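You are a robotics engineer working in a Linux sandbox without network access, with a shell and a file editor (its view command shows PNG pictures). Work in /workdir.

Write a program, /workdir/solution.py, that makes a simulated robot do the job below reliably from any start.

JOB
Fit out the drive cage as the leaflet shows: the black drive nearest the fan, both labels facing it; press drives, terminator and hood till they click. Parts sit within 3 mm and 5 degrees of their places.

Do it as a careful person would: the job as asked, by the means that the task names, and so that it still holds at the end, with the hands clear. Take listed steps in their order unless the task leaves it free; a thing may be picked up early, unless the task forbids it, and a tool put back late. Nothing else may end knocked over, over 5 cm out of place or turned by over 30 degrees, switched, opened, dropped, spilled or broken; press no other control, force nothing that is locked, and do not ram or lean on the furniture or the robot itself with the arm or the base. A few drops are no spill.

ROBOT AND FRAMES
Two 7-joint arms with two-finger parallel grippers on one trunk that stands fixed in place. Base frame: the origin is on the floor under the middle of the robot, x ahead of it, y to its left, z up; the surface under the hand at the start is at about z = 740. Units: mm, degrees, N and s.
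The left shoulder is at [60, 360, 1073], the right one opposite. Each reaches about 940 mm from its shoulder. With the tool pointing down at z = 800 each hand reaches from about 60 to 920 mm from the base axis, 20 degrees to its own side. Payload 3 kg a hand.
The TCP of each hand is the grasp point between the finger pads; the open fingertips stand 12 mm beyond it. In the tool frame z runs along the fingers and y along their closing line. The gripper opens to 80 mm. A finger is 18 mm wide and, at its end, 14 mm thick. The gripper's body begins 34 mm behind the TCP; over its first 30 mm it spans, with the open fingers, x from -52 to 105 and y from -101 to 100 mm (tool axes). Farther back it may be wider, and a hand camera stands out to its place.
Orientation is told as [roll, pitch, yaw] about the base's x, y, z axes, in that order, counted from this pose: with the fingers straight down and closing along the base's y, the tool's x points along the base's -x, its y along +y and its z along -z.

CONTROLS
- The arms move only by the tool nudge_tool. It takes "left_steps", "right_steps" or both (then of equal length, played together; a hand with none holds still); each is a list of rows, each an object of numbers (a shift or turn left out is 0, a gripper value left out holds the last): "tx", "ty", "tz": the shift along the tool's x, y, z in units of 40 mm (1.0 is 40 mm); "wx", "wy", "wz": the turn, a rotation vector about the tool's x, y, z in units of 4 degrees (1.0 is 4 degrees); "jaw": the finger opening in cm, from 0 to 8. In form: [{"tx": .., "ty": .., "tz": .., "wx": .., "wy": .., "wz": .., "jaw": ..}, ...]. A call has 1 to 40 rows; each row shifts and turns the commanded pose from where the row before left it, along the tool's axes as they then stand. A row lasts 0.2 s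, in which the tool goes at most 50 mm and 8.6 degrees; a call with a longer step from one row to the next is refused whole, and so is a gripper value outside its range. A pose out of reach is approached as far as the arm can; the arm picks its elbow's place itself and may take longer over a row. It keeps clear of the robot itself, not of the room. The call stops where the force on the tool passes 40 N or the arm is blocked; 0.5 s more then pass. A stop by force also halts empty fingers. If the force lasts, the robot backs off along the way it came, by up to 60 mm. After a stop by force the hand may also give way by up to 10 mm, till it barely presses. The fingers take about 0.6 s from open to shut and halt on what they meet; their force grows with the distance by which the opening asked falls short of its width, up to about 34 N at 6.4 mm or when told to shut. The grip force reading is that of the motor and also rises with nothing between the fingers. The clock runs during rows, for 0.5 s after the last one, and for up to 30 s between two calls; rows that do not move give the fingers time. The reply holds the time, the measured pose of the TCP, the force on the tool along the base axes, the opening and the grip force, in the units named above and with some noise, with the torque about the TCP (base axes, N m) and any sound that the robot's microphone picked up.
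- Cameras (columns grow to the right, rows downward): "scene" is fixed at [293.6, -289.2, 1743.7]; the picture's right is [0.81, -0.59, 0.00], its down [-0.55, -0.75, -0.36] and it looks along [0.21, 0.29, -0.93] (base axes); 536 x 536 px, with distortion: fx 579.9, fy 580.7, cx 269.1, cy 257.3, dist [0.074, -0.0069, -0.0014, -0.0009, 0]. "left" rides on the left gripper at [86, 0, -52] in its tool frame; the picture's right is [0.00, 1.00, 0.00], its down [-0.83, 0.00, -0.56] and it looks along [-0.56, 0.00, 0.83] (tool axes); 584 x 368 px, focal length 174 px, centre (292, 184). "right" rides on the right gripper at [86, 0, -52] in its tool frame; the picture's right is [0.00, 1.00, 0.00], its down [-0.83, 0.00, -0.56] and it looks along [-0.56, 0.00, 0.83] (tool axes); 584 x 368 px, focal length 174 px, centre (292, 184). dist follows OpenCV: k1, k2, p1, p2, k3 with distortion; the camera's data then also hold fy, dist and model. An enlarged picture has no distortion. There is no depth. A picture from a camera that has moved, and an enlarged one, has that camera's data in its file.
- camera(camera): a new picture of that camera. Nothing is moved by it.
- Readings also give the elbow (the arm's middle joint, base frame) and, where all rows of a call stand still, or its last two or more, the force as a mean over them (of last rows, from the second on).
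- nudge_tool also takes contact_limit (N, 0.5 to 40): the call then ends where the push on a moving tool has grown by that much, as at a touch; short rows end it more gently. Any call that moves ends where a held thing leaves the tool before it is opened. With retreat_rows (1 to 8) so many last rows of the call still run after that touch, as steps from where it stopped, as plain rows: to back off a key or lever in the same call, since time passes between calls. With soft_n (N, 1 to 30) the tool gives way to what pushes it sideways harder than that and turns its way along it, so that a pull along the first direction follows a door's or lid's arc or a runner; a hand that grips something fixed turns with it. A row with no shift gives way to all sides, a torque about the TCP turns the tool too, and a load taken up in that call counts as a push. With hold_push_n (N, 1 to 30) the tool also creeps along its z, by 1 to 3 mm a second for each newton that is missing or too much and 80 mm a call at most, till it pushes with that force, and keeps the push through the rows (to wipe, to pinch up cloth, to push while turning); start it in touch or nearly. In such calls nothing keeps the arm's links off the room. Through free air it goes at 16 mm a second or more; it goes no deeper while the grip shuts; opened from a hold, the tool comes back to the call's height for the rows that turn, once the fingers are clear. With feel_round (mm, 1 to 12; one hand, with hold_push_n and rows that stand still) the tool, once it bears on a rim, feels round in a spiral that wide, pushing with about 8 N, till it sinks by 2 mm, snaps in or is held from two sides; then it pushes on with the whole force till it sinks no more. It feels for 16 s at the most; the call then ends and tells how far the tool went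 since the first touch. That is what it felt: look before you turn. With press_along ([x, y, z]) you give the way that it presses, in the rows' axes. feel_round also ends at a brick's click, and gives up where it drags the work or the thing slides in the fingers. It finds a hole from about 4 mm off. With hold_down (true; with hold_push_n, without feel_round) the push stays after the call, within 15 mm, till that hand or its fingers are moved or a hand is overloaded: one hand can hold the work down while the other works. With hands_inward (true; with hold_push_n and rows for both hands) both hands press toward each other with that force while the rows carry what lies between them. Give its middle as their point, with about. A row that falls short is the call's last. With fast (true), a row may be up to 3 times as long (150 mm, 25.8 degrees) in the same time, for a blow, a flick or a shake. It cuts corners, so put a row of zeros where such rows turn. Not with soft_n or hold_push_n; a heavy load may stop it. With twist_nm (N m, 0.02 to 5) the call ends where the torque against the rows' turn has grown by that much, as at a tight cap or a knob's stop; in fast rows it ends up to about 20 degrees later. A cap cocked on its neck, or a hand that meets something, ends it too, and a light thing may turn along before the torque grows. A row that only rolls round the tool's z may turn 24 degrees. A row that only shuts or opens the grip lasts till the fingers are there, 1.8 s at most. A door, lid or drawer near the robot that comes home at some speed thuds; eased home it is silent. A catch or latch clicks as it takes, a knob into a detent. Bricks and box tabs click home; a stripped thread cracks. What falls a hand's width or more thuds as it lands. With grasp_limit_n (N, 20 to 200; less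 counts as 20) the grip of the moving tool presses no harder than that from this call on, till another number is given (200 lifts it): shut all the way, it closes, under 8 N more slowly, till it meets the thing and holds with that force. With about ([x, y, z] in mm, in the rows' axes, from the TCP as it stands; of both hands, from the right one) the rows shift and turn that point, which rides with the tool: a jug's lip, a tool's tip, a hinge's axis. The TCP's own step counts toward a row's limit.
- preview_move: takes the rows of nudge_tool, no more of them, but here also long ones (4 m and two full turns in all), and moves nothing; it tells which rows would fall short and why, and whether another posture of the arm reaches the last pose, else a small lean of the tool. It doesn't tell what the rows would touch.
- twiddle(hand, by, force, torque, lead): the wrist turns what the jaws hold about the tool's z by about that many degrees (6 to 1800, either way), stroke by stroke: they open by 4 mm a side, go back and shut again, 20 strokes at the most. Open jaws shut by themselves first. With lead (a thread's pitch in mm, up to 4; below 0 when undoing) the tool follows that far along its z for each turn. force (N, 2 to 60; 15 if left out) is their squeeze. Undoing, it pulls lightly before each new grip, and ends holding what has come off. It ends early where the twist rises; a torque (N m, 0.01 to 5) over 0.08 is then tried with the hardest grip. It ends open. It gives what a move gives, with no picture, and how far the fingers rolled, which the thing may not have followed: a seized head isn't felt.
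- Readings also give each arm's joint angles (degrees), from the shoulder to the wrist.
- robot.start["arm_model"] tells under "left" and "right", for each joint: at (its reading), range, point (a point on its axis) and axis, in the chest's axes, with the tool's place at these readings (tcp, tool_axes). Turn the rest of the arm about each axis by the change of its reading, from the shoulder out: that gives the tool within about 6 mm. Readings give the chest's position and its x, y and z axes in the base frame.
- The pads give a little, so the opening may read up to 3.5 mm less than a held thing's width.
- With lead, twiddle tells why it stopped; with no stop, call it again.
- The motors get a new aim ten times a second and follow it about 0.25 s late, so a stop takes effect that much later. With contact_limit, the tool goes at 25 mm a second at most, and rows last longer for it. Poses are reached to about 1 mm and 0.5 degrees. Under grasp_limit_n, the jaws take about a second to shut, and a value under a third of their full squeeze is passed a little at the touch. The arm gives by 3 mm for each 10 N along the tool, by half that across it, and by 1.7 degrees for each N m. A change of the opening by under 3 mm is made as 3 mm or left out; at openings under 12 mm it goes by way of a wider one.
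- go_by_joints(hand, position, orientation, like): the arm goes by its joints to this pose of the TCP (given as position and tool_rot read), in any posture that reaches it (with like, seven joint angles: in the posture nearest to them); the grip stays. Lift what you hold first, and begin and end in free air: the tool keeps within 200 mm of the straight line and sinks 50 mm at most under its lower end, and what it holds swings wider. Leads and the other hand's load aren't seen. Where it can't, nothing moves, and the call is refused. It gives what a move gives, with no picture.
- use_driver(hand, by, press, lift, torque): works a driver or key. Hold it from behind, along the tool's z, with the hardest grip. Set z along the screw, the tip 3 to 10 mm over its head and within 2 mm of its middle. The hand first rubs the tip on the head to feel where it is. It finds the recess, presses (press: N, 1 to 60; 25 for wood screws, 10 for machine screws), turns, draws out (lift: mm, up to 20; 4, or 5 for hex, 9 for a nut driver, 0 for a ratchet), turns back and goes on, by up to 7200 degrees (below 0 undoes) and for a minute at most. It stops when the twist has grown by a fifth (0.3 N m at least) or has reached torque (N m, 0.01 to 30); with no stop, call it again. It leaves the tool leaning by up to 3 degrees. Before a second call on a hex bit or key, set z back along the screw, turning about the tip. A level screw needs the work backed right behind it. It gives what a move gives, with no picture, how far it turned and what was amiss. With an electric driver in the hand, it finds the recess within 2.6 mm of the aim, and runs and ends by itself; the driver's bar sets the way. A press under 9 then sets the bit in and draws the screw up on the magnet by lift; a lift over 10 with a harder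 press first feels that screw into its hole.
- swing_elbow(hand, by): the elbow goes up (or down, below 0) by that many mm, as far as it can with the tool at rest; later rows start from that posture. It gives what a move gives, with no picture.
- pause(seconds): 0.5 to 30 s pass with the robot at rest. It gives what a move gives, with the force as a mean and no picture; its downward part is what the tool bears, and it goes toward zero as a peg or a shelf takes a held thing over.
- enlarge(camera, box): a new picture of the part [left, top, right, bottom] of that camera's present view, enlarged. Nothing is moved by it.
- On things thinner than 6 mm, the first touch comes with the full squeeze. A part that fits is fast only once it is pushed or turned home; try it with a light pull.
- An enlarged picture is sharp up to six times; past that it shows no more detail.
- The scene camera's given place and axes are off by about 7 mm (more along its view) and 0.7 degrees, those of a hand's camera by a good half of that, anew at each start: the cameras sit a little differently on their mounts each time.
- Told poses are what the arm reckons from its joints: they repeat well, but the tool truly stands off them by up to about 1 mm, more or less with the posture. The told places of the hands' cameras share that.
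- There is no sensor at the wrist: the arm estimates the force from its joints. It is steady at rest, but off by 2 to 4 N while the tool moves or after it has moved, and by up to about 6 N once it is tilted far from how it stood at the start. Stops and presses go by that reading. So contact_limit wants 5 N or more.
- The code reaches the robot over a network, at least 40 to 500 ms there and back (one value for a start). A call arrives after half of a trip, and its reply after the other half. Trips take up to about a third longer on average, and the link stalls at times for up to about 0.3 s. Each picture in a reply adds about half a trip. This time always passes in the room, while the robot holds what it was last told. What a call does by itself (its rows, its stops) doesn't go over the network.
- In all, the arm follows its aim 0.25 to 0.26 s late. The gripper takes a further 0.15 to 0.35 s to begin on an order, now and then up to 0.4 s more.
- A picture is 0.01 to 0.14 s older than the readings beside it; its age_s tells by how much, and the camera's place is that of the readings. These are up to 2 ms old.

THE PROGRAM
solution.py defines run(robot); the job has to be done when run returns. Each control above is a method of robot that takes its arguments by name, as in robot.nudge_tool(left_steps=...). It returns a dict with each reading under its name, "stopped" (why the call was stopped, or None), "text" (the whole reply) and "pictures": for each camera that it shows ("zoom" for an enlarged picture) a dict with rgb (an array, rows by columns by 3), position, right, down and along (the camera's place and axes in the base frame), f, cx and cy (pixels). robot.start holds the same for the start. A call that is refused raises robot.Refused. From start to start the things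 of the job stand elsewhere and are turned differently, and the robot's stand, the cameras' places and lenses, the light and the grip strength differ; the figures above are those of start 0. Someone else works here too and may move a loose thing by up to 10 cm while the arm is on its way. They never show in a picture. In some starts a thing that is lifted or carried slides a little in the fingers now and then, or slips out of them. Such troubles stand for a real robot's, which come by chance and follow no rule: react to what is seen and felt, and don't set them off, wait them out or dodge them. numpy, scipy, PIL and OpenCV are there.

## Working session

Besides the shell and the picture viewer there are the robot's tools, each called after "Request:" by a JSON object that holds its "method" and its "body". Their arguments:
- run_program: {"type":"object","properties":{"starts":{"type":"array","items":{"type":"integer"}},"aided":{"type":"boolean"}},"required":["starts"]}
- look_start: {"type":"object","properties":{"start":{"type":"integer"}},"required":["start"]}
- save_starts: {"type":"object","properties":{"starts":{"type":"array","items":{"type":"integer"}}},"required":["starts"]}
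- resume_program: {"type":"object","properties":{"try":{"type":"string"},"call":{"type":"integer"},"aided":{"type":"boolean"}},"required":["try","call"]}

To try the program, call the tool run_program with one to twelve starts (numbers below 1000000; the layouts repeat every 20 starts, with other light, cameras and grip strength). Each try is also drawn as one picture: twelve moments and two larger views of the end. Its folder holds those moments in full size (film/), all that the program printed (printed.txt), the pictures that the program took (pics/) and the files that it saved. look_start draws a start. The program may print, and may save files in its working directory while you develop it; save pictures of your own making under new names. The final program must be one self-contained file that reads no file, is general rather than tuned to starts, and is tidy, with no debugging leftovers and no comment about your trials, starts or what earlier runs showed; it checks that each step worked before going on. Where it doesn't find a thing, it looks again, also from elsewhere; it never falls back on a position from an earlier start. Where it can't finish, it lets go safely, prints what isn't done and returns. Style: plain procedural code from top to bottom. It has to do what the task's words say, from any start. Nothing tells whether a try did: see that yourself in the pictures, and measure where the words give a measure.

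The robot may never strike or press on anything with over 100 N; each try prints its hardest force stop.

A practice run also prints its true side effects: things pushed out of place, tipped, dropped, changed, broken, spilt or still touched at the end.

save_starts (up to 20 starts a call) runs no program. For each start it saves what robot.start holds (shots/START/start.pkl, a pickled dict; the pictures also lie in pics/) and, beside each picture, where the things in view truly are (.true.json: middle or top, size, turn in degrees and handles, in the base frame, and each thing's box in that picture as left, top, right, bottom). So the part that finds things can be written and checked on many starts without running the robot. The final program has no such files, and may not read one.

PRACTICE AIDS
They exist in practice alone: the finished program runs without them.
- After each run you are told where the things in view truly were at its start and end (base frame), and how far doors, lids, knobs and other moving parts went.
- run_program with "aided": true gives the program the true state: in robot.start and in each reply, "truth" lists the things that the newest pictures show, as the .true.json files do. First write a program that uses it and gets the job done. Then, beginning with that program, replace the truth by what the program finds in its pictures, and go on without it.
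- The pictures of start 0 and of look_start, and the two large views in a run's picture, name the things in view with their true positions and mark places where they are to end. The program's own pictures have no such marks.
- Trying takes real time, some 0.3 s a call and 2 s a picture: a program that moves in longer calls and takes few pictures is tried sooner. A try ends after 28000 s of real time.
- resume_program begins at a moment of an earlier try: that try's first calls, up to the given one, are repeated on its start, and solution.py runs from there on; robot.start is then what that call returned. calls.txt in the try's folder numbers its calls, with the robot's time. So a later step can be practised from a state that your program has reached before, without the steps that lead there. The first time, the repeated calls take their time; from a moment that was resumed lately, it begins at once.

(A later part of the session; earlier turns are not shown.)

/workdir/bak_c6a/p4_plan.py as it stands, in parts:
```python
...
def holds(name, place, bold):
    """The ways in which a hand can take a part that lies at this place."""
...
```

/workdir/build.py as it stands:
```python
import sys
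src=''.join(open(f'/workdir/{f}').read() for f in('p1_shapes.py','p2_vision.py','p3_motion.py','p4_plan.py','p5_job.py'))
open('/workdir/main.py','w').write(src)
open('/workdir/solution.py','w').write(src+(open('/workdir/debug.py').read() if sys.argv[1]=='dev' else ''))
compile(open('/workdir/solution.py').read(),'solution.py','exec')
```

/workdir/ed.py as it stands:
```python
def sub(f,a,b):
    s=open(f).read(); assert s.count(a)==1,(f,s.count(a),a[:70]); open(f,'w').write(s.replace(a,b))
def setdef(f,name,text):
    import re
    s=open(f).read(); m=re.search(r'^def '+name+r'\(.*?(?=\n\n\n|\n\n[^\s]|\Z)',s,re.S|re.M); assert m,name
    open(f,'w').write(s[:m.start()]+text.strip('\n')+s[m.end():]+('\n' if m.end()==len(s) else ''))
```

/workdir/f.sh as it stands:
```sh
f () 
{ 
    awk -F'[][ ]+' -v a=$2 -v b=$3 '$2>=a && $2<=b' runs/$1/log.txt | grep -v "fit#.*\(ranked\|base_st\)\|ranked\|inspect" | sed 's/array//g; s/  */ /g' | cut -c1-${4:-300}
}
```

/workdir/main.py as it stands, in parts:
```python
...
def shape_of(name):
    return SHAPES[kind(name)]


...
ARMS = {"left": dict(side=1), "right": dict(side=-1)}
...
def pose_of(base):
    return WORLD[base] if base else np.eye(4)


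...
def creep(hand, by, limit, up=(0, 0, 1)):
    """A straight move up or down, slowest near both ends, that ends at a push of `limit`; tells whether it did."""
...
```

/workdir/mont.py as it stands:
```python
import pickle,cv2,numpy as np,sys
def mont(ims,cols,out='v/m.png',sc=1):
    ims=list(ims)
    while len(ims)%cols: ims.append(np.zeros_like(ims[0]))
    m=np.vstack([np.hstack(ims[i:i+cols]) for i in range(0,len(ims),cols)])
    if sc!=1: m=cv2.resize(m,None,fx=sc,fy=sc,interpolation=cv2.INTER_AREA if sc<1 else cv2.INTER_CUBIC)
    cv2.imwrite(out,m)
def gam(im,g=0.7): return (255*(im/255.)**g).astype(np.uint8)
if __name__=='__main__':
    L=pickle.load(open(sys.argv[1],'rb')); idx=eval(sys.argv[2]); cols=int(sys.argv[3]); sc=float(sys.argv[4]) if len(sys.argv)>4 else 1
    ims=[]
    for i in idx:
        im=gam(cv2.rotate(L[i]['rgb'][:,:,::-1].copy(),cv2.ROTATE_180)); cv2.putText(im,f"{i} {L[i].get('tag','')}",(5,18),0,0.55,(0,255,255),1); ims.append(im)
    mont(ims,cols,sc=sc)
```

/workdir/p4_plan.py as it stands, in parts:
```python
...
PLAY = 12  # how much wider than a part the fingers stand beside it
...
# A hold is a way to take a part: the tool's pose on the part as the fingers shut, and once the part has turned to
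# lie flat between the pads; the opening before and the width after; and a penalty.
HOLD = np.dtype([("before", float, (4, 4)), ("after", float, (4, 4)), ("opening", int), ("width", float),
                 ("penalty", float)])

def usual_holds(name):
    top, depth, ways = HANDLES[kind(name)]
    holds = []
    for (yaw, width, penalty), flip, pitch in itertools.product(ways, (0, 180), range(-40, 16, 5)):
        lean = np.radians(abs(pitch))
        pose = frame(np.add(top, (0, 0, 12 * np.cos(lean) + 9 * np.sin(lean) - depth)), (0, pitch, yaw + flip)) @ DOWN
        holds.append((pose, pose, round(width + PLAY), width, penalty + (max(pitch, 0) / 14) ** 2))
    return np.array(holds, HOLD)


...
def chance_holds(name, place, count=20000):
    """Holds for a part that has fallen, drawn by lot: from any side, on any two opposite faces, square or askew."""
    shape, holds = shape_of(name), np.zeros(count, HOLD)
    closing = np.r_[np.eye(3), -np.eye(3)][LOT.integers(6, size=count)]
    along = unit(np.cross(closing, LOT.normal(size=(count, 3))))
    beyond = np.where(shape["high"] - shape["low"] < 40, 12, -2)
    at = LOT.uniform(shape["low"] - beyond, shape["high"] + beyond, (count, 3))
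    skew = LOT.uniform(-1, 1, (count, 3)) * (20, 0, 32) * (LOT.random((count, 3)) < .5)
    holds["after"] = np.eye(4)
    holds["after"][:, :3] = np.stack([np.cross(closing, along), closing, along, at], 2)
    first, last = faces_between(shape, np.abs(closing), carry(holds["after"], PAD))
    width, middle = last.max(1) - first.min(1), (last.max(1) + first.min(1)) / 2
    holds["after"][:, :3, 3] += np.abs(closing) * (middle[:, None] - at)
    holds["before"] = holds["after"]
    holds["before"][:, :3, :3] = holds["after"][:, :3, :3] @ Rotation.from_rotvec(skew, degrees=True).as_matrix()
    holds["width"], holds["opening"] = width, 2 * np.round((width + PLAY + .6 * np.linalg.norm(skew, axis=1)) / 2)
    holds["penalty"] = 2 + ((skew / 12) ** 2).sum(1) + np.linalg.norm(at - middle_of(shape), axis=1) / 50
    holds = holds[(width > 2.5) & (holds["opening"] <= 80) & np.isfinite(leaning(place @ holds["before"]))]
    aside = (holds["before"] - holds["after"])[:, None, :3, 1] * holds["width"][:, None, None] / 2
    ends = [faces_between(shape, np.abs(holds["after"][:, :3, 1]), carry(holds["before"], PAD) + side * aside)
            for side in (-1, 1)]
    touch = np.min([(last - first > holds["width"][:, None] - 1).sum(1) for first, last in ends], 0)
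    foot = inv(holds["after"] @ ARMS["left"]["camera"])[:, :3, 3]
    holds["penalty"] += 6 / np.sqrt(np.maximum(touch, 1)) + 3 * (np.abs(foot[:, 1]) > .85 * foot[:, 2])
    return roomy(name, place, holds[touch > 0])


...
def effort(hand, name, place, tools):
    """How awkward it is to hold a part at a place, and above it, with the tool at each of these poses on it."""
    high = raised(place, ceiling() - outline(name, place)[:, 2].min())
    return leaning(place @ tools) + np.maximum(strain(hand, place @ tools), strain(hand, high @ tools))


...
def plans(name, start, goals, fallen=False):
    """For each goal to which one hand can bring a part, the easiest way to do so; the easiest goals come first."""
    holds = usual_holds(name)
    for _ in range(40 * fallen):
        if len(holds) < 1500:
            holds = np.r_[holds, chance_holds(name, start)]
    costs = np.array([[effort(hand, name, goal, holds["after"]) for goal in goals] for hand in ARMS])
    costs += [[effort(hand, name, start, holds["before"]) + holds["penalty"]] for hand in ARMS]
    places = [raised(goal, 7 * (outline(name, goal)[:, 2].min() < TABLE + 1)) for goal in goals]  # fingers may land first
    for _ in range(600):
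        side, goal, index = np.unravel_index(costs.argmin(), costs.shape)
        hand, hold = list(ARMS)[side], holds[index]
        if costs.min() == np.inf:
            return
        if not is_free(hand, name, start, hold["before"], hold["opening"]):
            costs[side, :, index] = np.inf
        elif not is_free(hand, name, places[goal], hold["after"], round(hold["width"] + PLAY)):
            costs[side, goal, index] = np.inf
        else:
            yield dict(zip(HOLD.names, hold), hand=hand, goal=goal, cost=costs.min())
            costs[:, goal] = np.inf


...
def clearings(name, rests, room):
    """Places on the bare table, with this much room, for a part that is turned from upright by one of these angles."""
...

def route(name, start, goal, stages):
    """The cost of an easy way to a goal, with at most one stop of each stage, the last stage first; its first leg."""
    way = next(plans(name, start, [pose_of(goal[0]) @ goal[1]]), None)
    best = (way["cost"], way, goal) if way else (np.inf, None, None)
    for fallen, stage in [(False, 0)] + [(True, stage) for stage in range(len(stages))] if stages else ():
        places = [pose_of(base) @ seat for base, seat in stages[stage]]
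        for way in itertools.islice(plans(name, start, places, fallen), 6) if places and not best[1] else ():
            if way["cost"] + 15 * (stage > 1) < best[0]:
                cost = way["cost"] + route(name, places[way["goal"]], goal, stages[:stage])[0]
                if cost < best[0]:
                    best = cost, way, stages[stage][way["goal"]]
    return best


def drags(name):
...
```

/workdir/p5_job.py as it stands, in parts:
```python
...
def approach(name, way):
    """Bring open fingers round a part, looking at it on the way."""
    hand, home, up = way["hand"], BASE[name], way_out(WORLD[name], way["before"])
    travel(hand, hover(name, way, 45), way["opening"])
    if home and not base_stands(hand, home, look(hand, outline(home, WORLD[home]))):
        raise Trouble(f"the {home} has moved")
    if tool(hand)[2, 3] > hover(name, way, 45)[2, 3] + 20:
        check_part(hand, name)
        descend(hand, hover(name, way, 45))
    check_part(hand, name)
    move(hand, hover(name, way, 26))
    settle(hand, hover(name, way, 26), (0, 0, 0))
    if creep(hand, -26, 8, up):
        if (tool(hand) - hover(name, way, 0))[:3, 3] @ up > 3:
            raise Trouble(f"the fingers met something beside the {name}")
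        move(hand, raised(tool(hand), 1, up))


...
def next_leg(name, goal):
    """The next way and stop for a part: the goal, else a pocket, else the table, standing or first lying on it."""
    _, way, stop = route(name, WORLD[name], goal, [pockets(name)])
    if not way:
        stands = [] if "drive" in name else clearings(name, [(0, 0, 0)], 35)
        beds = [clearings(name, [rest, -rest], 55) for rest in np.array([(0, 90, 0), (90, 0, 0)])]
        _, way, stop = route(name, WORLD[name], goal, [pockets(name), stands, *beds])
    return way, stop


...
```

```bash
cd /workdir && python3 - <<'E'
from ed import *
sub('p4_plan.py','''# lie flat between the pads; the opening before and the width after; and a penalty.
HOLD = np.dtype([("before", float, (4, 4)), ("after", float, (4, 4)), ("opening", int), ("width", float),
                 ("penalty", float)])''','''# lie flat between the pads; the opening before and the width after; how much deeper the fingers may feel; a penalty.
HOLD = np.dtype([("before", float, (4, 4)), ("after", float, (4, 4)), ("opening", int), ("width", float),
                 ("deeper", float), ("penalty", float)])''')
sub('p4_plan.py','round(width + PLAY), width, penalty +','round(width + PLAY), width, 0, penalty +')
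sub('p4_plan.py','''    holds["after"] = np.eye(4)
''','''    holds["after"], holds["deeper"] = np.eye(4), 3
''')
sub('p4_plan.py','''(last - first > holds["width"][:, None] - 1).sum(1)''','''(np.abs(last - first - holds["width"][:, None]) < 1).sum(1)''')
sub('p5_job.py','''    if creep(hand, -26, 8, up):''','''    if creep(hand, -26 - way["deeper"], 8, up):''')
sub('p5_job.py','''        stands = [] if "drive" in name else clearings(name, [(0, 0, 0)], 35)''','''        stands = clearings(name, [(0, 0, 0)], 35) if shape_of(name)["high"][2] < 120 else []  # tall parts would topple''')
setdef('p4_plan.py','route','''
def route(name, start, goal, stages):
    """The cost of an easy way to a goal, with at most one stop of each stage, the last stage first; its first leg."""
    for way in plans(name, start, [pose_of(goal[0]) @ goal[1]]):
        return way["cost"], way, goal
    for stage, fallen in [(0, False)] * bool(stages) + [(stage, True) for stage, stops in enumerate(stages) if stops]:
        places = [pose_of(base) @ seat for base, seat in stages[stage]]
        options = ((way["cost"] + route(name, places[way["goal"]], goal, stages[:stage])[0], way, stages[stage][way["goal"]])
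                   for way in itertools.islice(plans(name, start, places, fallen), 15))
        options = list(itertools.islice((option for option in options if option[1] and option[0] < np.inf), 5))
        if options:
            return min(options, key=lambda option: option[0])
    return np.inf, None, None
''')
sub('p4_plan.py','if option[1] and option[0] < np.inf','if option[0] < np.inf')
sub('p4_plan.py','''    costs = np.array([[effort(hand, name, goal, holds["after"]) for goal in goals] for hand in ARMS])
''','''    costs = np.reshape([effort(hand, name, goal, holds["after"]) for hand in ARMS for goal in goals], (2, -1, len(holds)))
''')
sub('p4_plan.py','''    for _ in range(600):
        side, goal''','''    for _ in range(600 if goals else 0):
        side, goal''')
E
python3 build.py dev; export OMP_NUM_THREADS=1; (python3 tp4.py "range(0,10)" > o1.txt & python3 tp4.py "range(10,20)" > o2.txt; wait); cat o1.txt o2.txt | cut -c1-200
```

```text
 0 l 0.0 l 0.0 l 0.0 r 0.0 r 1.1 r 1.2 r 0.4 r 0.0 via('r', [52.0, -50.0]) 0.3 r 0.0  1 s
 1 l 0.0 l 1.0 l 1.6 r 2.3 r 0.5 r 0.0 l 0.0 l 0.0 r 0.0 r 0.0  1 s
 2 l 0.4 l 1.6 r 2.6 r 1.4 r 1.1 r 0.0 l 0.1 l 0.0 r 0.0 r 0.0  0 s
 3 l 0.3 l 0.0 l 0.0 l 0.8 r 1.7 r 2.8 l 1.7 l 2.8 via('r', [66.0, -50.0]) 5.2 r 0.0  1 s
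 4 l 0.0 l 0.5 r 0.0 r 0.0 r 0.0 r 0.0 l 0.0 l 0.0 r 0.0 r 0.0  1 s
 5 l 2.6 l 3.7 r 4.6 r 2.7 r 1.6 r 0.0 r 3.6 r 0.4 r 1.8 r 0.0  1 s
 6 l 0.0 l 0.0 l 0.0 l 0.0 r 0.0 r 0.0 l 0.9 r 0.0 r 0.0 r 0.0  1 s
 7 l 0.0 l 0.0 l 0.0 l 0.0 r 0.0 r 0.0 l 0.0 l 0.0 r 0.0 r 0.0  1 s
 8 l 0.0 l 0.0 l 1.1 r 0.4 r 0.0 r 0.0 l 0.0 l 0.0 r 0.0 r 0.0  1 s
 9 l 0.5 l 1.0 l 0.0 l 0.0 r 0.0 r 0.0 l 0.0 l 0.0 r 0.0 r 0.0  1 s
10 l 0.0 l 0.0 l 0.0 l 0.0 r 1.5 r 0.4 l 0.0 l 0.0 r 0.0 r 0.2  1 s
11 l 0.7 l 0.0 l 0.0 r 0.0 r 0.0 r 0.0 r 0.5 r 0.0 r 0.1 r 0.0  1 s
12 l 0.7 l 1.8 r 5.0 r 2.7 r 0.1 r 0.1 via('r', [55.0, -75.0]) 0.3 r 1.9 r 0.9 r 0.0  1 s
13 l 0.0 l 0.0 l 0.0 l 0.0 r 2.0 r 2.2 l 0.0 l 0.0 via('r', [66.0, -50.0]) 1.0 r 0.0  1 s
14 l 0.2 l 0.0 r 0.5 r 0.0 r 0.0 r 0.0 l 0.0 l 0.0 r 0.0 r 0.0  1 s
15 l 0.0 l 0.0 l 0.0 l 0.0 r 0.0 r 0.0 l 0.0 r 1.0 r 0.0 r 0.0  1 s
16 l 0.0 l 0.0 l 0.0 l 0.0 r 0.5 r 0.5 l 0.0 l 0.0 r 1.4 r 0.0  1 s
17 l 0.0 l 0.0 l 0.0 l 0.0 r 0.0 r 0.0 l 0.0 l 0.0 r 0.0 r 0.0  1 s
18 l 1.2 l 0.5 l 0.0 r 0.0 r 0.0 r 0.0 l 0.0 l 0.0 r 0.0 r 0.0  1 s
19 l 0.1 l 1.0 r 3.8 r 1.3 r 1.3 r 1.3 via('r', [55.0, -75.0]) 0.0 r 0.2 r 2.8 r 0.0  1 s
```

```bash
cd /workdir && rm -f RESUME DROPS ONLY && python3 build.py dev
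```

```text
(no output)
```

Request:
{"method": "run_program", "body": {"starts": [80,81,82,83,84,85,86,87,88,89,90,91], "aided": true}}

```text
start 80: the program ran to its end; ended at 155 s after 76 calls; force stops 0; side effects: none; picture: runs/028_start80/film.png
truly, at the start (base frame, mm): drive cage middle [627.0, -92.0, 812.0], turned 69.0 degrees; guide rail middle [594.0, 268.0, 823.0], turned 91.0 degrees; guide rail middle [595.0, 216.0, 823.0], turned 91.0 degrees; guide rail middle [596.0, 164.0, 823.0], turned -89.0 degrees; guide rail middle [597.0, 112.0, 823.0], turned -89.0 degrees; fan cassette middle [507.0, 240.0, 801.0], turned -89.0 degrees; dust filter middle [509.0, 136.0, 801.0], turned -89.0 degrees; silver disk drive middle [658.0, -334.0, 828.0], turned -93.0 degrees; black disk drive middle [598.0, -331.0, 828.0], turned -93.0 degrees; terminator middle [528.0, -429.0, 771.0], turned -93.0 degrees; cage hood middle [508.0, -326.0, 777.0], turned -93.0 degrees; rail holder middle [558.0, 189.0, 762.0], turned -89.0 degrees; drive holder middle [572.0, -359.0, 765.0], turned -93.0 degrees; drive cage leaflet middle [898.0, 25.0, 873.0], turned -92.0 degrees
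truly, at the end (base frame, mm): drive cage middle [627.0, -92.0, 812.0], turned 69.0 degrees; guide rail middle [594.0, 268.0, 823.0], turned 91.0 degrees; guide rail middle [595.0, 216.0, 823.0], turned 91.0 degrees; guide rail middle [596.0, 164.0, 823.0], turned -89.0 degrees; guide rail middle [597.0, 112.0, 823.0], turned -89.0 degrees; fan cassette middle [507.0, 240.0, 801.0], turned -89.0 degrees; dust filter middle [509.0, 136.0, 801.0], turned -89.0 degrees; silver disk drive middle [658.0, -334.0, 828.0], turned -93.0 degrees; black disk drive middle [598.0, -331.0, 828.0], turned -93.0 degrees; terminator middle [528.0, -429.0, 771.0], turned -93.0 degrees; cage hood middle [508.0, -326.0, 777.0], turned -93.0 degrees; drive holder middle [572.0, -359.0, 765.0], turned -93.0 degrees
Not done: rail 1, rail 2, rail 3, rail 4, silver drive, black drive, fan, filter, terminator, hood.
real s 151 pics 36 clicks 0

start 81: the program ran to its end; ended at 688 s after 372 calls; force stops 0; side effects: none; picture: runs/028_start81/film.png
truly, at the start (base frame, mm): drive cage middle [674.0, -81.0, 812.0], turned -91.0 degrees; guide rail middle [714.0, 266.0, 823.0], turned 83.0 degrees; guide rail middle [708.0, 215.0, 823.0], turned 83.0 degrees; guide rail middle [701.0, 163.0, 823.0], turned -97.0 degrees; guide rail middle [695.0, 112.0, 823.0], turned -97.0 degrees; fan cassette middle [623.0, 251.0, 801.0], turned -97.0 degrees; dust filter middle [611.0, 148.0, 801.0], turned -97.0 degrees; silver disk drive middle [742.0, -290.0, 828.0], turned -79.0 degrees; black disk drive middle [683.0, -302.0, 828.0], turned -79.0 degrees; terminator middle [640.0, -415.0, 771.0], turned -79.0 degrees; cage hood middle [557.0, -288.0, 775.0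], turned -79.0 degrees; drive holder middle [665.0, -336.0, 765.0], turned -79.0 degrees; rail holder middle [667.0, 194.0, 762.0], turned -97.0 degrees
truly, at the end (base frame, mm): drive cage middle [674.0, -81.0, 812.0], turned -91.0 degrees; guide rail middle [683.0, -5.0, 833.0], turned 89.0 degrees; guide rail middle [733.0, -6.0, 833.0], turned 89.0 degrees; guide rail middle [681.0, -108.0, 833.0], turned -91.0 degrees; guide rail middle [731.0, -109.0, 833.0], turned -91.0 degrees; fan cassette middle [639.0, -55.0, 836.0], turned -91.0 degrees; dust filter middle [620.0, -55.0, 836.0], turned -91.0 degrees; silver disk drive middle [732.0, -57.0, 830.0], turned -91.0 degrees; black disk drive middle [682.0, -56.0, 830.0], turned -91.0 degrees; terminator middle [618.0, -163.0, 774.0], turned -91.0 degrees; cage hood middle [707.0, -57.0, 904.0], turned -91.0 degrees
The cage is fitted out.
real s 1074 pics 84 clicks 4

start 82: the program ran to its end; ended at 807 s after 389 calls; force stops 0; side effects: none; picture: runs/028_start82/film.png
truly, at the start (base frame, mm): drive cage middle [693.0, -99.0, 812.0], turned -84.0 degrees; guide rail middle [708.0, 218.0, 823.0], turned 90.0 degrees; guide rail middle [708.0, 166.0, 823.0], turned 90.0 degrees; guide rail middle [708.0, 114.0, 823.0], turned -90.0 degrees; guide rail middle [708.0, 62.0, 823.0], turned -90.0 degrees; fan cassette middle [620.0, 192.0, 801.0], turned -90.0 degrees; dust filter middle [620.0, 88.0, 801.0], turned -90.0 degrees; silver disk drive middle [740.0, -354.0, 828.0], turned -97.0 degrees; black disk drive middle [681.0, -346.0, 828.0], turned -97.0 degrees; terminator middle [605.0, -440.0, 771.0], turned -97.0 degrees; cage hood middle [536.0, -333.0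, 777.0], turned 72.0 degrees; rail holder middle [670.0, 140.0, 762.0], turned -90.0 degrees; drive holder middle [653.0, -373.0, 765.0], turned -97.0 degrees
truly, at the end (base frame, mm): drive cage middle [693.0, -99.0, 812.0], turned -84.0 degrees; guide rail middle [742.0, -16.0, 833.0], turned 96.0 degrees; guide rail middle [692.0, -22.0, 833.0], turned 96.0 degrees; guide rail middle [703.0, -124.0, 833.0], turned -84.0 degrees; guide rail middle [753.0, -119.0, 833.0], turned -84.0 degrees; fan cassette middle [656.0, -78.0, 836.0], turned -84.0 degrees; dust filter middle [636.0, -79.0, 836.0], turned -84.0 degrees; silver disk drive middle [748.0, -68.0, 830.0], turned -84.0 degrees; black disk drive middle [698.0, -73.0, 830.0], turned -84.0 degrees; terminator middle [647.0, -187.0, 775.0], turned -84.0 degrees; cage hood middle [723.0, -70.0, 904.0], turned 96.0 degrees
The cage is fitted out.
real s 1154 pics 87 clicks 4

start 83: the program ran to its end; ended at 703 s after 383 calls; force stops 0; side effects: none; picture: runs/028_start83/film.png
truly, at the start (base frame, mm): drive cage middle [727.0, 30.0, 812.0], turned 74.0 degrees; guide rail middle [708.0, 368.0, 823.0], turned 90.0 degrees; guide rail middle [708.0, 316.0, 823.0], turned 90.0 degrees; guide rail middle [708.0, 264.0, 823.0], turned -90.0 degrees; guide rail middle [708.0, 212.0, 823.0], turned -90.0 degrees; fan cassette middle [620.0, 342.0, 801.0], turned -90.0 degrees; dust filter middle [620.0, 238.0, 801.0], turned -90.0 degrees; silver disk drive middle [774.0, -200.0, 828.0], turned -85.0 degrees; black disk drive middle [714.0, -206.0, 828.0], turned -85.0 degrees; terminator middle [660.0, -313.0, 771.0], turned -85.0 degrees; cage hood middle [625.0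, -214.0, 777.0], turned -85.0 degrees; drive holder middle [693.0, -238.0, 765.0], turned -85.0 degrees; rail holder middle [670.0, 290.0, 762.0], turned -90.0 degrees
truly, at the end (base frame, mm): drive cage middle [727.0, 30.0, 812.0], turned 74.0 degrees; guide rail middle [679.0, 71.0, 833.0], turned 74.0 degrees; guide rail middle [727.0, 57.0, 833.0], turned 74.0 degrees; guide rail middle [699.0, -41.0, 833.0], turned -106.0 degrees; guide rail middle [651.0, -28.0, 833.0], turned -106.0 degrees; fan cassette middle [754.0, -4.0, 836.0], turned 74.0 degrees; dust filter middle [773.0, -10.0, 836.0], turned 74.0 degrees; silver disk drive middle [665.0, 21.0, 830.0], turned 74.0 degrees; black disk drive middle [713.0, 7.0, 830.0], turned 74.0 degrees; terminator middle [802.0, 94.0, 774.0], turned 74.0 degrees; cage hood middle [689.0, 14.0, 904.0], turned -106.0 degrees
The cage is fitted out.
real s 1079 pics 81 clicks 4

start 84: the program ran to its end; ended at 865 s after 434 calls; force stops 0; side effects: none; picture: runs/028_start84/film.png
truly, at the start (base frame, mm): drive cage middle [573.0, -129.0, 812.0], turned -163.0 degrees; guide rail middle [592.0, 217.0, 823.0], turned 89.0 degrees; guide rail middle [591.0, 165.0, 823.0], turned 89.0 degrees; guide rail middle [590.0, 113.0, 823.0], turned -91.0 degrees; guide rail middle [589.0, 61.0, 823.0], turned -91.0 degrees; fan cassette middle [504.0, 193.0, 801.0], turned -91.0 degrees; dust filter middle [502.0, 89.0, 801.0], turned -91.0 degrees; silver disk drive middle [645.0, -357.0, 828.0], turned -95.0 degrees; black disk drive middle [585.0, -352.0, 828.0], turned -95.0 degrees; terminator middle [513.0, -449.0, 771.0], turned -95.0 degrees; cage hood middle [461.0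, -342.0, 777.0], turned 13.0 degrees; rail holder middle [553.0, 140.0, 762.0], turned -91.0 degrees; drive holder middle [559.0, -380.0, 765.0], turned -95.0 degrees; drive cage leaflet middle [900.0, -74.0, 873.0], turned -109.0 degrees
truly, at the end (base frame, mm): drive cage middle [574.0, -129.0, 812.0], turned -163.0 degrees; guide rail middle [550.0, -144.0, 833.0], turned -163.0 degrees; guide rail middle [565.0, -191.0, 833.0], turned -163.0 degrees; guide rail middle [649.0, -114.0, 833.0], turned 17.0 degrees; guide rail middle [663.0, -161.0, 833.0], turned 17.0 degrees; fan cassette middle [586.0, -88.0, 836.0], turned -162.0 degrees; dust filter middle [581.0, -69.0, 836.0], turned -163.0 degrees; silver disk drive middle [614.0, -176.0, 830.0], turned -163.0 degrees; black disk drive middle [599.0, -129.0, 830.0], turned -163.0 degrees; terminator middle [478.0, -101.0, 774.0], turned -163.0 degrees; cage hood middle [607.0, -152.0, 904.0], turned 17.0 degrees; drive holder middle [559.0, -380.0, 765.0], turned -95.0 degrees
The cage is fitted out.
real s 1235 pics 93 clicks 4

start 85: the program ran to its end; ended at 778 s after 389 calls; force stops 0; side effects: none; picture: runs/028_start85/film.png
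truly, at the start (base frame, mm): drive cage middle [759.0, -144.0, 812.0], turned -12.0 degrees; guide rail middle [753.0, 218.0, 823.0], turned 88.0 degrees; guide rail middle [751.0, 166.0, 823.0], turned 88.0 degrees; guide rail middle [749.0, 114.0, 823.0], turned -92.0 degrees; guide rail middle [747.0, 62.0, 823.0], turned -92.0 degrees; fan cassette middle [664.0, 196.0, 801.0], turned -92.0 degrees; dust filter middle [660.0, 92.0, 801.0], turned -92.0 degrees; silver disk drive middle [806.0, -376.0, 828.0], turned -86.0 degrees; black disk drive middle [747.0, -380.0, 828.0], turned -86.0 degrees; terminator middle [690.0, -487.0, 771.0], turned -86.0 degrees; cage hood middle [629.0, -379.0, 777.0], turned 105.0 degrees; rail holder middle [712.0, 142.0, 762.0], turned -92.0 degrees; drive holder middle [725.0, -412.0, 765.0], turned -86.0 degrees
truly, at the end (base frame, mm): drive cage middle [760.0, -144.0, 812.0], turned -12.0 degrees; guide rail middle [697.0, -73.0, 833.0], turned 168.0 degrees; guide rail middle [687.0, -121.0, 833.0], turned 168.0 degrees; guide rail middle [797.0, -95.0, 833.0], turned -12.0 degrees; guide rail middle [787.0, -143.0, 833.0], turned -12.0 degrees; fan cassette middle [728.0, -174.0, 836.0], turned -12.0 degrees; dust filter middle [724.0, -193.0, 836.0], turned -12.0 degrees; silver disk drive middle [747.0, -83.0, 830.0], turned -12.0 degrees; black disk drive middle [737.0, -132.0, 830.0], turned -12.0 degrees; terminator middle [829.0, -216.0, 775.0], turned 168.0 degrees; cage hood middle [742.0, -108.0, 904.0], turned 168.0 degrees
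The cage is fitted out.
real s 1187 pics 93 clicks 4

start 86: the program ran to its end; ended at 646 s after 350 calls; force stops 0; side effects: none; picture: runs/028_start86/film.png
truly, at the start (base frame, mm): drive cage middle [605.0, -65.0, 812.0], turned -7.0 degrees; guide rail middle [594.0, 316.0, 823.0], turned 80.0 degrees; guide rail middle [585.0, 265.0, 823.0], turned 80.0 degrees; guide rail middle [575.0, 214.0, 823.0], turned -100.0 degrees; guide rail middle [566.0, 162.0, 823.0], turned -100.0 degrees; fan cassette middle [503.0, 306.0, 801.0], turned -100.0 degrees; dust filter middle [484.0, 204.0, 801.0], turned -100.0 degrees; silver disk drive middle [636.0, -258.0, 828.0], turned -90.0 degrees; black disk drive middle [576.0, -258.0, 828.0], turned -90.0 degrees; terminator middle [511.0, -360.0, 771.0], turned -90.0 degrees; cage hood middle [486.0, -257.0, 777.0], turned -90.0 degrees; rail holder middle [543.0, 246.0, 762.0], turned -100.0 degrees; drive holder middle [551.0, -288.0, 765.0], turned -90.0 degrees; drive cage leaflet middle [897.0, -48.0, 873.0], turned -89.0 degrees
truly, at the end (base frame, mm): drive cage middle [605.0, -65.0, 812.0], turned -7.0 degrees; guide rail middle [632.0, -61.0, 833.0], turned -7.0 degrees; guide rail middle [638.0, -12.0, 833.0], turned -7.0 degrees; guide rail middle [530.0, -49.0, 833.0], turned 173.0 degrees; guide rail middle [537.0, 1.0, 833.0], turned 173.0 degrees; fan cassette middle [576.0, -97.0, 836.0], turned -7.0 degrees; dust filter middle [573.0, -116.0, 836.0], turned -7.0 degrees; silver disk drive middle [587.0, -5.0, 830.0], turned -7.0 degrees; black disk drive middle [581.0, -55.0, 830.0], turned -7.0 degrees; terminator middle [680.0, -130.0, 775.0], turned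 -7.0 degrees; cage hood middle [584.0, -30.0, 904.0], turned -7.0 degrees; drive holder middle [552.0, -288.0, 765.0], turned -90.0 degrees
The cage is fitted out.
real s 990 pics 77 clicks 4

start 87: the program did not end by itself; ended at 623 s after 330 calls; force stops 0; side effects: none; picture: runs/028_start87/film.png
truly, at the start (base frame, mm): drive cage middle [580.0, -42.0, 812.0], turned -99.0 degrees; guide rail middle [608.0, 318.0, 823.0], turned 90.0 degrees; guide rail middle [608.0, 266.0, 823.0], turned 90.0 degrees; guide rail middle [608.0, 214.0, 823.0], turned -90.0 degrees; guide rail middle [608.0, 162.0, 823.0], turned -90.0 degrees; fan cassette middle [481.0, 262.0, 801.0], turned 102.0 degrees; dust filter middle [520.0, 188.0, 801.0], turned -90.0 degrees; silver disk drive middle [664.0, -272.0, 828.0], turned -85.0 degrees; black disk drive middle [604.0, -277.0, 828.0], turned -85.0 degrees; terminator middle [549.0, -384.0, 771.0], turned -85.0 degrees; cage hood middle [458.0, -262.0, 775.0], turned 175.0 degrees; rail holder middle [570.0, 240.0, 762.0], turned -90.0 degrees; drive holder middle [582.0, -309.0, 765.0], turned -85.0 degrees
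truly, at the end (base frame, mm): drive cage middle [580.0, -42.0, 812.0], turned -99.0 degrees; guide rail middle [599.0, 33.0, 833.0], turned 81.0 degrees; guide rail middle [648.0, 25.0, 833.0], turned 81.0 degrees; guide rail middle [632.0, -77.0, 833.0], turned -99.0 degrees; guide rail middle [583.0, -70.0, 833.0], turned -99.0 degrees; fan cassette middle [548.0, -12.0, 836.0], turned -99.0 degrees; dust filter middle [529.0, -9.0, 836.0], turned -99.0 degrees; silver disk drive middle [640.0, -26.0, 830.0], turned -99.0 degrees; black disk drive middle [591.0, -18.0, 830.0], turned -99.0 degrees; terminator middle [518.0, -183.0, 748.0], turned 50.0 degrees; cage hood middle [458.0, -262.0, 775.0], turned 175.0 degrees; drive holder middle [583.0, -309.0, 765.0], turned -85.0 degrees

start 88: the program ran to its end; ended at 624 s after 351 calls; force stops 0; side effects: none; picture: runs/028_start88/film.png
truly, at the start (base frame, mm): drive cage middle [652.0, -71.0, 812.0], turned -78.0 degrees; guide rail middle [651.0, 269.0, 823.0], turned 81.0 degrees; guide rail middle [643.0, 217.0, 823.0], turned 81.0 degrees; guide rail middle [635.0, 166.0, 823.0], turned -99.0 degrees; guide rail middle [627.0, 114.0, 823.0], turned -99.0 degrees; fan cassette middle [560.0, 257.0, 801.0], turned -99.0 degrees; dust filter middle [544.0, 154.0, 801.0], turned -99.0 degrees; silver disk drive middle [685.0, -308.0, 828.0], turned -90.0 degrees; black disk drive middle [625.0, -308.0, 828.0], turned -90.0 degrees; terminator middle [562.0, -411.0, 771.0], turned -90.0 degrees; cage hood middle [515.0, -303.0, 777.0], turned 111.0 degrees; drive holder middle [602.0, -338.0, 765.0], turned -90.0 degrees; rail holder middle [601.0, 198.0, 762.0],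 turned -99.0 degrees
truly, at the end (base frame, mm): drive cage middle [652.0, -71.0, 812.0], turned -78.0 degrees; guide rail middle [643.0, 5.0, 833.0], turned 102.0 degrees; guide rail middle [692.0, 15.0, 833.0], turned 102.0 degrees; guide rail middle [664.0, -96.0, 833.0], turned -78.0 degrees; guide rail middle [713.0, -86.0, 833.0], turned -78.0 degrees; fan cassette middle [612.0, -54.0, 836.0], turned -78.0 degrees; dust filter middle [593.0, -58.0, 836.0], turned -78.0 degrees; silver disk drive middle [703.0, -35.0, 830.0], turned -78.0 degrees; black disk drive middle [654.0, -46.0, 830.0], turned -78.0 degrees; terminator middle [615.0, -164.0, 774.0], turned -78.0 degrees; cage hood middle [678.0, -40.0, 904.0], turned 102.0 degrees; drive holder middle [601.0, -338.0, 765.0], turned -90.0 degrees
The cage is fitted out.
real s 995 pics 80 clicks 4

start 89: the program ran to its end; ended at 708 s after 370 calls; force stops 0; side effects: none; picture: runs/028_start89/film.png
truly, at the start (base frame, mm): drive cage middle [619.0, 10.0, 812.0], turned 158.0 degrees; guide rail middle [586.0, 368.0, 823.0], turned 95.0 degrees; guide rail middle [591.0, 316.0, 823.0], turned 95.0 degrees; guide rail middle [596.0, 264.0, 823.0], turned -85.0 degrees; guide rail middle [601.0, 213.0, 823.0], turned -85.0 degrees; fan cassette middle [501.0, 334.0, 801.0], turned -85.0 degrees; dust filter middle [511.0, 230.0, 801.0], turned -85.0 degrees; silver disk drive middle [650.0, -221.0, 828.0], turned -86.0 degrees; black disk drive middle [590.0, -225.0, 828.0], turned -86.0 degrees; terminator middle [534.0, -332.0, 771.0], turned -86.0 degrees; cage hood middle [500.0, -245.0, 777.0], turned 95.0 degrees; rail holder middle [556.0, 287.0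, 762.0], turned -85.0 degrees; drive holder middle [568.0, -257.0, 765.0], turned -86.0 degrees
truly, at the end (base frame, mm): drive cage middle [619.0, 10.0, 812.0], turned 158.0 degrees; guide rail middle [687.0, -24.0, 833.0], turned -22.0 degrees; guide rail middle [669.0, -70.0, 833.0], turned -22.0 degrees; guide rail middle [573.0, -33.0, 833.0], turned 158.0 degrees; guide rail middle [591.0, 13.0, 833.0], turned 158.0 degrees; fan cassette middle [655.0, 35.0, 836.0], turned 158.0 degrees; dust filter middle [662.0, 52.0, 836.0], turned 158.0 degrees; silver disk drive middle [621.0, -52.0, 830.0], turned 158.0 degrees; black disk drive middle [639.0, -5.0, 830.0], turned 158.0 degrees; terminator middle [562.0, 92.0, 774.0], turned 158.0 degrees; cage hood middle [630.0, -29.0, 904.0], turned -22.0 degrees; drive holder middle [569.0, -257.0, 765.0], turned -85.0 degrees
The cage is fitted out.
real s 1085 pics 83 clicks 4

start 90: the program ran to its end; ended at 724 s after 355 calls; force stops 0; side effects: none; picture: runs/028_start90/film.png
truly, at the start (base frame, mm): drive cage middle [621.0, 80.0, 812.0], turned -101.0 degrees; guide rail middle [630.0, 420.0, 823.0], turned 97.0 degrees; guide rail middle [636.0, 369.0, 823.0], turned 97.0 degrees; guide rail middle [642.0, 317.0, 823.0], turned -83.0 degrees; guide rail middle [648.0, 265.0, 823.0], turned -83.0 degrees; fan cassette middle [545.0, 384.0, 801.0], turned -83.0 degrees; dust filter middle [557.0, 281.0, 801.0], turned -83.0 degrees; silver disk drive middle [718.0, -146.0, 828.0], turned -85.0 degrees; black disk drive middle [658.0, -151.0, 828.0], turned -85.0 degrees; terminator middle [603.0, -258.0, 771.0], turned -85.0 degrees; cage hood middle [528.0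, -116.0, 775.0], turned -175.0 degrees; rail holder middle [601.0, 339.0, 762.0], turned -83.0 degrees; drive holder middle [636.0, -183.0, 765.0], turned -85.0 degrees
truly, at the end (base frame, mm): drive cage middle [621.0, 80.0, 812.0], turned -101.0 degrees; guide rail middle [642.0, 154.0, 833.0], turned 79.0 degrees; guide rail middle [691.0, 144.0, 833.0], turned 79.0 degrees; guide rail middle [622.0, 53.0, 833.0], turned -101.0 degrees; guide rail middle [672.0, 44.0, 833.0], turned -101.0 degrees; fan cassette middle [591.0, 112.0, 836.0], turned -101.0 degrees; dust filter middle [571.0, 115.0, 836.0], turned -101.0 degrees; silver disk drive middle [682.0, 94.0, 830.0], turned -101.0 degrees; black disk drive middle [632.0, 103.0, 830.0], turned -101.0 degrees; terminator middle [552.0, 9.0, 774.0], turned -100.0 degrees; cage hood middle [657.0, 99.0, 904.0], turned 79.0 degrees; drive holder middle [637.0, -183.0, 765.0], turned -85.0 degrees
The cage is fitted out.
real s 1076 pics 80 clicks 4

start 91: the program ran to its end; ended at 622 s after 353 calls; force stops 0; side effects: none; picture: runs/028_start91/film.png
truly, at the start (base frame, mm): drive cage middle [682.0, -85.0, 812.0], turned 8.0 degrees; guide rail middle [653.0, 220.0, 823.0], turned 86.0 degrees; guide rail middle [649.0, 168.0, 823.0], turned 86.0 degrees; guide rail middle [646.0, 116.0, 823.0], turned -94.0 degrees; guide rail middle [642.0, 64.0, 823.0], turned -94.0 degrees; fan cassette middle [563.0, 200.0, 801.0], turned -94.0 degrees; dust filter middle [556.0, 96.0, 801.0], turned -94.0 degrees; silver disk drive middle [685.0, -320.0, 828.0], turned -93.0 degrees; black disk drive middle [625.0, -317.0, 828.0], turned -93.0 degrees; terminator middle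 [556.0, -416.0, 771.0], turned -93.0 degrees; cage hood middle [535.0, -313.0, 777.0], turned -93.0 degrees; drive holder middle [599.0, -346.0, 765.0], turned -93.0 degrees; rail holder middle [610.0, 145.0, 762.0], turned -94.0 degrees
truly, at the end (base frame, mm): drive cage middle [682.0, -85.0, 812.0], turned 8.0 degrees; guide rail middle [701.0, -25.0, 833.0], turned 7.0 degrees; guide rail middle [598.0, -38.0, 833.0], turned -172.0 degrees; guide rail middle [605.0, -88.0, 833.0], turned -173.0 degrees; guide rail middle [707.0, -75.0, 833.0], turned 7.0 degrees; fan cassette middle [661.0, -124.0, 836.0], turned 8.0 degrees; dust filter middle [664.0, -143.0, 836.0], turned 7.0 degrees; silver disk drive middle [649.0, -32.0, 830.0], turned 7.0 degrees; black disk drive middle [656.0, -82.0, 830.0], turned 7.0 degrees; terminator middle [771.0, -129.0, 775.0], turned 7.0 degrees; cage hood middle [653.0, -57.0, 904.0], turned 8.0 degrees; drive holder middle [599.0, -346.0, 765.0], turned -93.0 degrees
The cage is fitted out.
real s 941 pics 78 clicks 4
```

```bash
cd /workdir; . ./f.sh; f 028_start80 0 400 230 | head -70; echo; tail -12 runs/028_start87/log.txt | cut -c1-250; cat runs/028_start87/printed.txt; ls runs/028_start87
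```

```text
[ 2 4] discover cage
[ 7 14] best_match -> ('set', 6, ([ 589.56, -104.56, 742.33, 0.22, 0.45, 68.59]), 0.43)
[ 8 14] fit#0 discover set pic2 f=452 share=0.50 d= [ 0.09 0.51 0.41 -0.33 -0.28 0.26]
[ 10 21] best_match -> ('set', 6, ([ 590.31, -105.48, 738.02, -0.12, 0.03, 68.62]), 0.48)
[ 11 21] fit#1 discover set pic4 f=495 share=0.56 d= [0.47 1.14 4.65 0. 0.1 0.15]
[ 11 21] calibrate right
[ 13 28] fit#2 calibrate cage pic5 f=359 share=0.47 d= [ 1.68 -0.56 1.78 -0.17 0.1 0.06]
[ 15 32] fit#3 calibrate cage pic6 f=449 share=0.48 d= [ 0.07 -0.29 1.98 0.02 0.14 0.08]
[ 17 36] fit#4 calibrate cage pic7 f=386 share=0.59 d= [ 0.66 0.72 2.73 -0.18 0.04 0.07]
[ 19 40] fit#5 calibrate cage pic8 f=391 share=0.38 d= [ 0.96 -0.8 -0.22 -0.29 0.27 0.15]
[ 21 44] fit#6 calibrate cage pic9 f=356 share=0.55 d= [0.82 0.61 1.73 0.02 0.1 0.14]
[ 23 48] fit#7 calibrate cage pic10 f=404 share=0.48 d= [ 1.77 0.71 2.54 -0.11 0.11 0.05]
[ 23 48] TROUBLE in calibrate the cage did not show from enough sides
[ 23 48] PRINT Trouble: the cage did not show from enough sides.
[ 23 48] discover cage
[ 25 51] best_match -> ('set', 6, ([ 589. , -104.67, 743.27, 0.14, 0.42, 68.44]), 0.45)
[ 26 51] fit#8 discover set pic12 f=450 share=0.50 d= [ 0.39 -0.05 -0.43 -0.24 -0.24 0.37]
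[ 28 58] best_match -> ('set', 6, ([ 589.17, -104.79, 742.88, -0.11, -0.1 , 68.91]), 0.46)
[ 29 58] fit#9 discover set pic14 f=492 share=0.56 d= [ 0.32 -0.45 -0.26 -0.03 0.22 -0.11]
[ 29 58] calibrate right
[ 31 65] fit#10 calibrate cage pic15 f=359 share=0.48 d= [ 1.79 -0.64 1.68 -0.17 0.14 0.04]
[ 34 71] fit#11 calibrate cage pic16 f=448 share=0.49 d= [ 0.4 -0.22 2.77 0.01 0.12 0.03]
[ 36 74] fit#12 calibrate cage pic17 f=388 share=0.59 d= [ 0.75 0.91 2.68 -0.17 0.02 0.05]
[ 38 78] fit#13 calibrate cage pic18 f=390 share=0.38 d= [ 0.86 -0.38 0.25 -0.27 0.24 0.15]
[ 40 83] fit#14 calibrate cage pic19 f=354 share=0.55 d= [0.54 1.01 1.92 0.05 0.1 0.12]
[ 42 86] fit#15 calibrate cage pic20 f=403 share=0.49 d= [ 1.58 0.77 2.5 -0.1 0.11 0.01]
[ 42 86] TROUBLE in calibrate the cage did not show from enough sides
[ 42 86] PRINT Trouble: the cage did not show from enough sides.
[ 42 86] discover cage
[ 44 90] best_match -> ('set', 6, ([ 589.39, -104.43, 742.96, 0.22, 0.42, 68.68]), 0.43)
[ 45 90] fit#16 discover set pic22 f=452 share=0.51 d= [ 0.17 0.27 0. -0.32 -0.26 0.15]
[ 45 90] calibrate right
[ 47 96] fit#17 calibrate cage pic23 f=359 share=0.48 d= [ 0.88 -0.83 1.56 -0.19 0.11 0. ]
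[ 50 102] fit#18 calibrate cage pic24 f=450 share=0.49 d= [-0.5 -0.35 2. 0.01 0.14 0.01]
[ 52 106] fit#19 calibrate cage pic25 f=387 share=0.59 d= [-0.28 0.96 2.58 -0.15 0.03 -0.01]
[ 54 110] fit#20 calibrate cage pic26 f=389 share=0.38 d= [ 0.26 -0.7 0.28 -0.32 0.26 0.09]
[ 56 114] fit#21 calibrate cage pic27 f=352 share=0.55 d= [0.07 0.65 1.89 0.04 0.09 0.08]
[ 58 118] fit#22 calibrate cage pic28 f=402 share=0.48 d= [ 0.85 0.84 2.34 -0.12 0.1 -0.02]
[ 58 118] TROUBLE in calibrate the cage did not show from enough sides
[ 58 118] PRINT Trouble: the cage did not show from enough sides.
[ 58 118] discover cage
[ 60 121] best_match -> ('set', 6, ([ 589.43, -104.74, 742.43, 0.03, 0.46, 68.77]), 0.45)
[ 61 121] fit#23 discover set pic30 f=449 share=0.50 d= [ 0.12 0.04 0.21 -0.16 -0.3 0.08]
[ 61 121] calibrate right
[ 63 128] fit#24 calibrate cage pic31 f=358 share=0.48 d= [ 1. -0.44 1.66 -0.15 0.14 -0.03]
[ 66 134] fit#25 calibrate cage pic32 f=448 share=0.49 d= [-0.22 -0.36 2.21 0.01 0.14 -0.02]
[ 68 137] fit#26 calibrate cage pic33 f=386 share=0.60 d= [-0.24 1.05 2.57 -0.14 0.02 -0.02]
[ 70 141] fit#27 calibrate cage pic34 f=389 share=0.38 d= [ 0.24 -0.33 0.1 -0.31 0.24 0.06]
[ 72 145] fit#28 calibrate cage pic35 f=353 share=0.55 d= [0.05 0.92 1.87 0.02 0.08 0.05]
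[ 74 149] fit#29 calibrate cage pic36 f=400 share=0.49 d= [ 1.08 0.68 2.56 -0.11 0.1 -0.06]
[ 74 149] TROUBLE in calibrate the cage did not show from enough sides
[ 74 149] PRINT Trouble: the cage did not show from enough sides.
[ 76 155] PRINT Not done: rail 1, rail 2, rail 3, rail 4, silver drive, black drive, fan, filter, terminator, hood.
[ 76 155] end real 151 clicks 0
[ 76 155] PRINT real s 151 pics 36 clicks 0

[321   603]   fit#152 measure terminator pic77 f=334 share=0.59 d= [-0.33  0.71  0.17  0.19  1.34 -0.03]
[321   603]   fit#153 measure terminator pic77 f=334 share=0.63 d= [0.66 0.85 0.55 0.03 4.81 0.15]
[321   603]   fit#154 base_stands cage pic77 f=334 share=0.83 d= [-0.69  0.58 -0.12 -0.05  0.12 -0.12]
[321   603]   measure -> err [ 0.4   0.47 -0.07] tilt 1/3 at [ 512. -116.  947.] zrow [-0.02 -0.    1.  ]
[323   609]   nudge right 40 8 F [-0.6, -0.8, 0.3] w 37.6 z 878.4 !!stopped in row 23 (right hand): the held thing left the tool; the commanded pose is now the measured one {'heard': 'thud'}
[323   609] TROUBLE in align the terminator slipped out of the fingers
[323   609] TROUBLE in insert the terminator slipped out of the fingers
[323   609] TROUBLE in install the terminator slipped out of the fingers
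[323   609] PRINT Trouble: the terminator slipped out of the fingers.
[323   609] install =========== terminator
[323   609] seek terminator
[326   614]   ranked -> (11, [(0.32, 'err [  29.49 -202.7    20.46] tilt 18/90 at '), (0.29, 'err [-13.07  61.72  21.63] tilt 6/90 at [ 50'), (0.28, 'err [-19.2  171.01  15.82] tilt 14/90 at [49'), (0.28, 'err [-19.2  171.    15.84] tilt 14/90 at [49
calls.txt
film
film.png
log.txt
pics
printed.txt
solution.py
state_114.pkl
state_139.pkl
state_168.pkl
state_204.pkl
state_238.pkl
state_274.pkl
state_301.pkl
state_323.pkl
state_65.pkl
state_89.pkl
```

```bash
cd /workdir && export OMP_NUM_THREADS=1; python3 ov.py 028_start80 "[0,2,5,4]" 2 1.3
```

```text
(no output)
```

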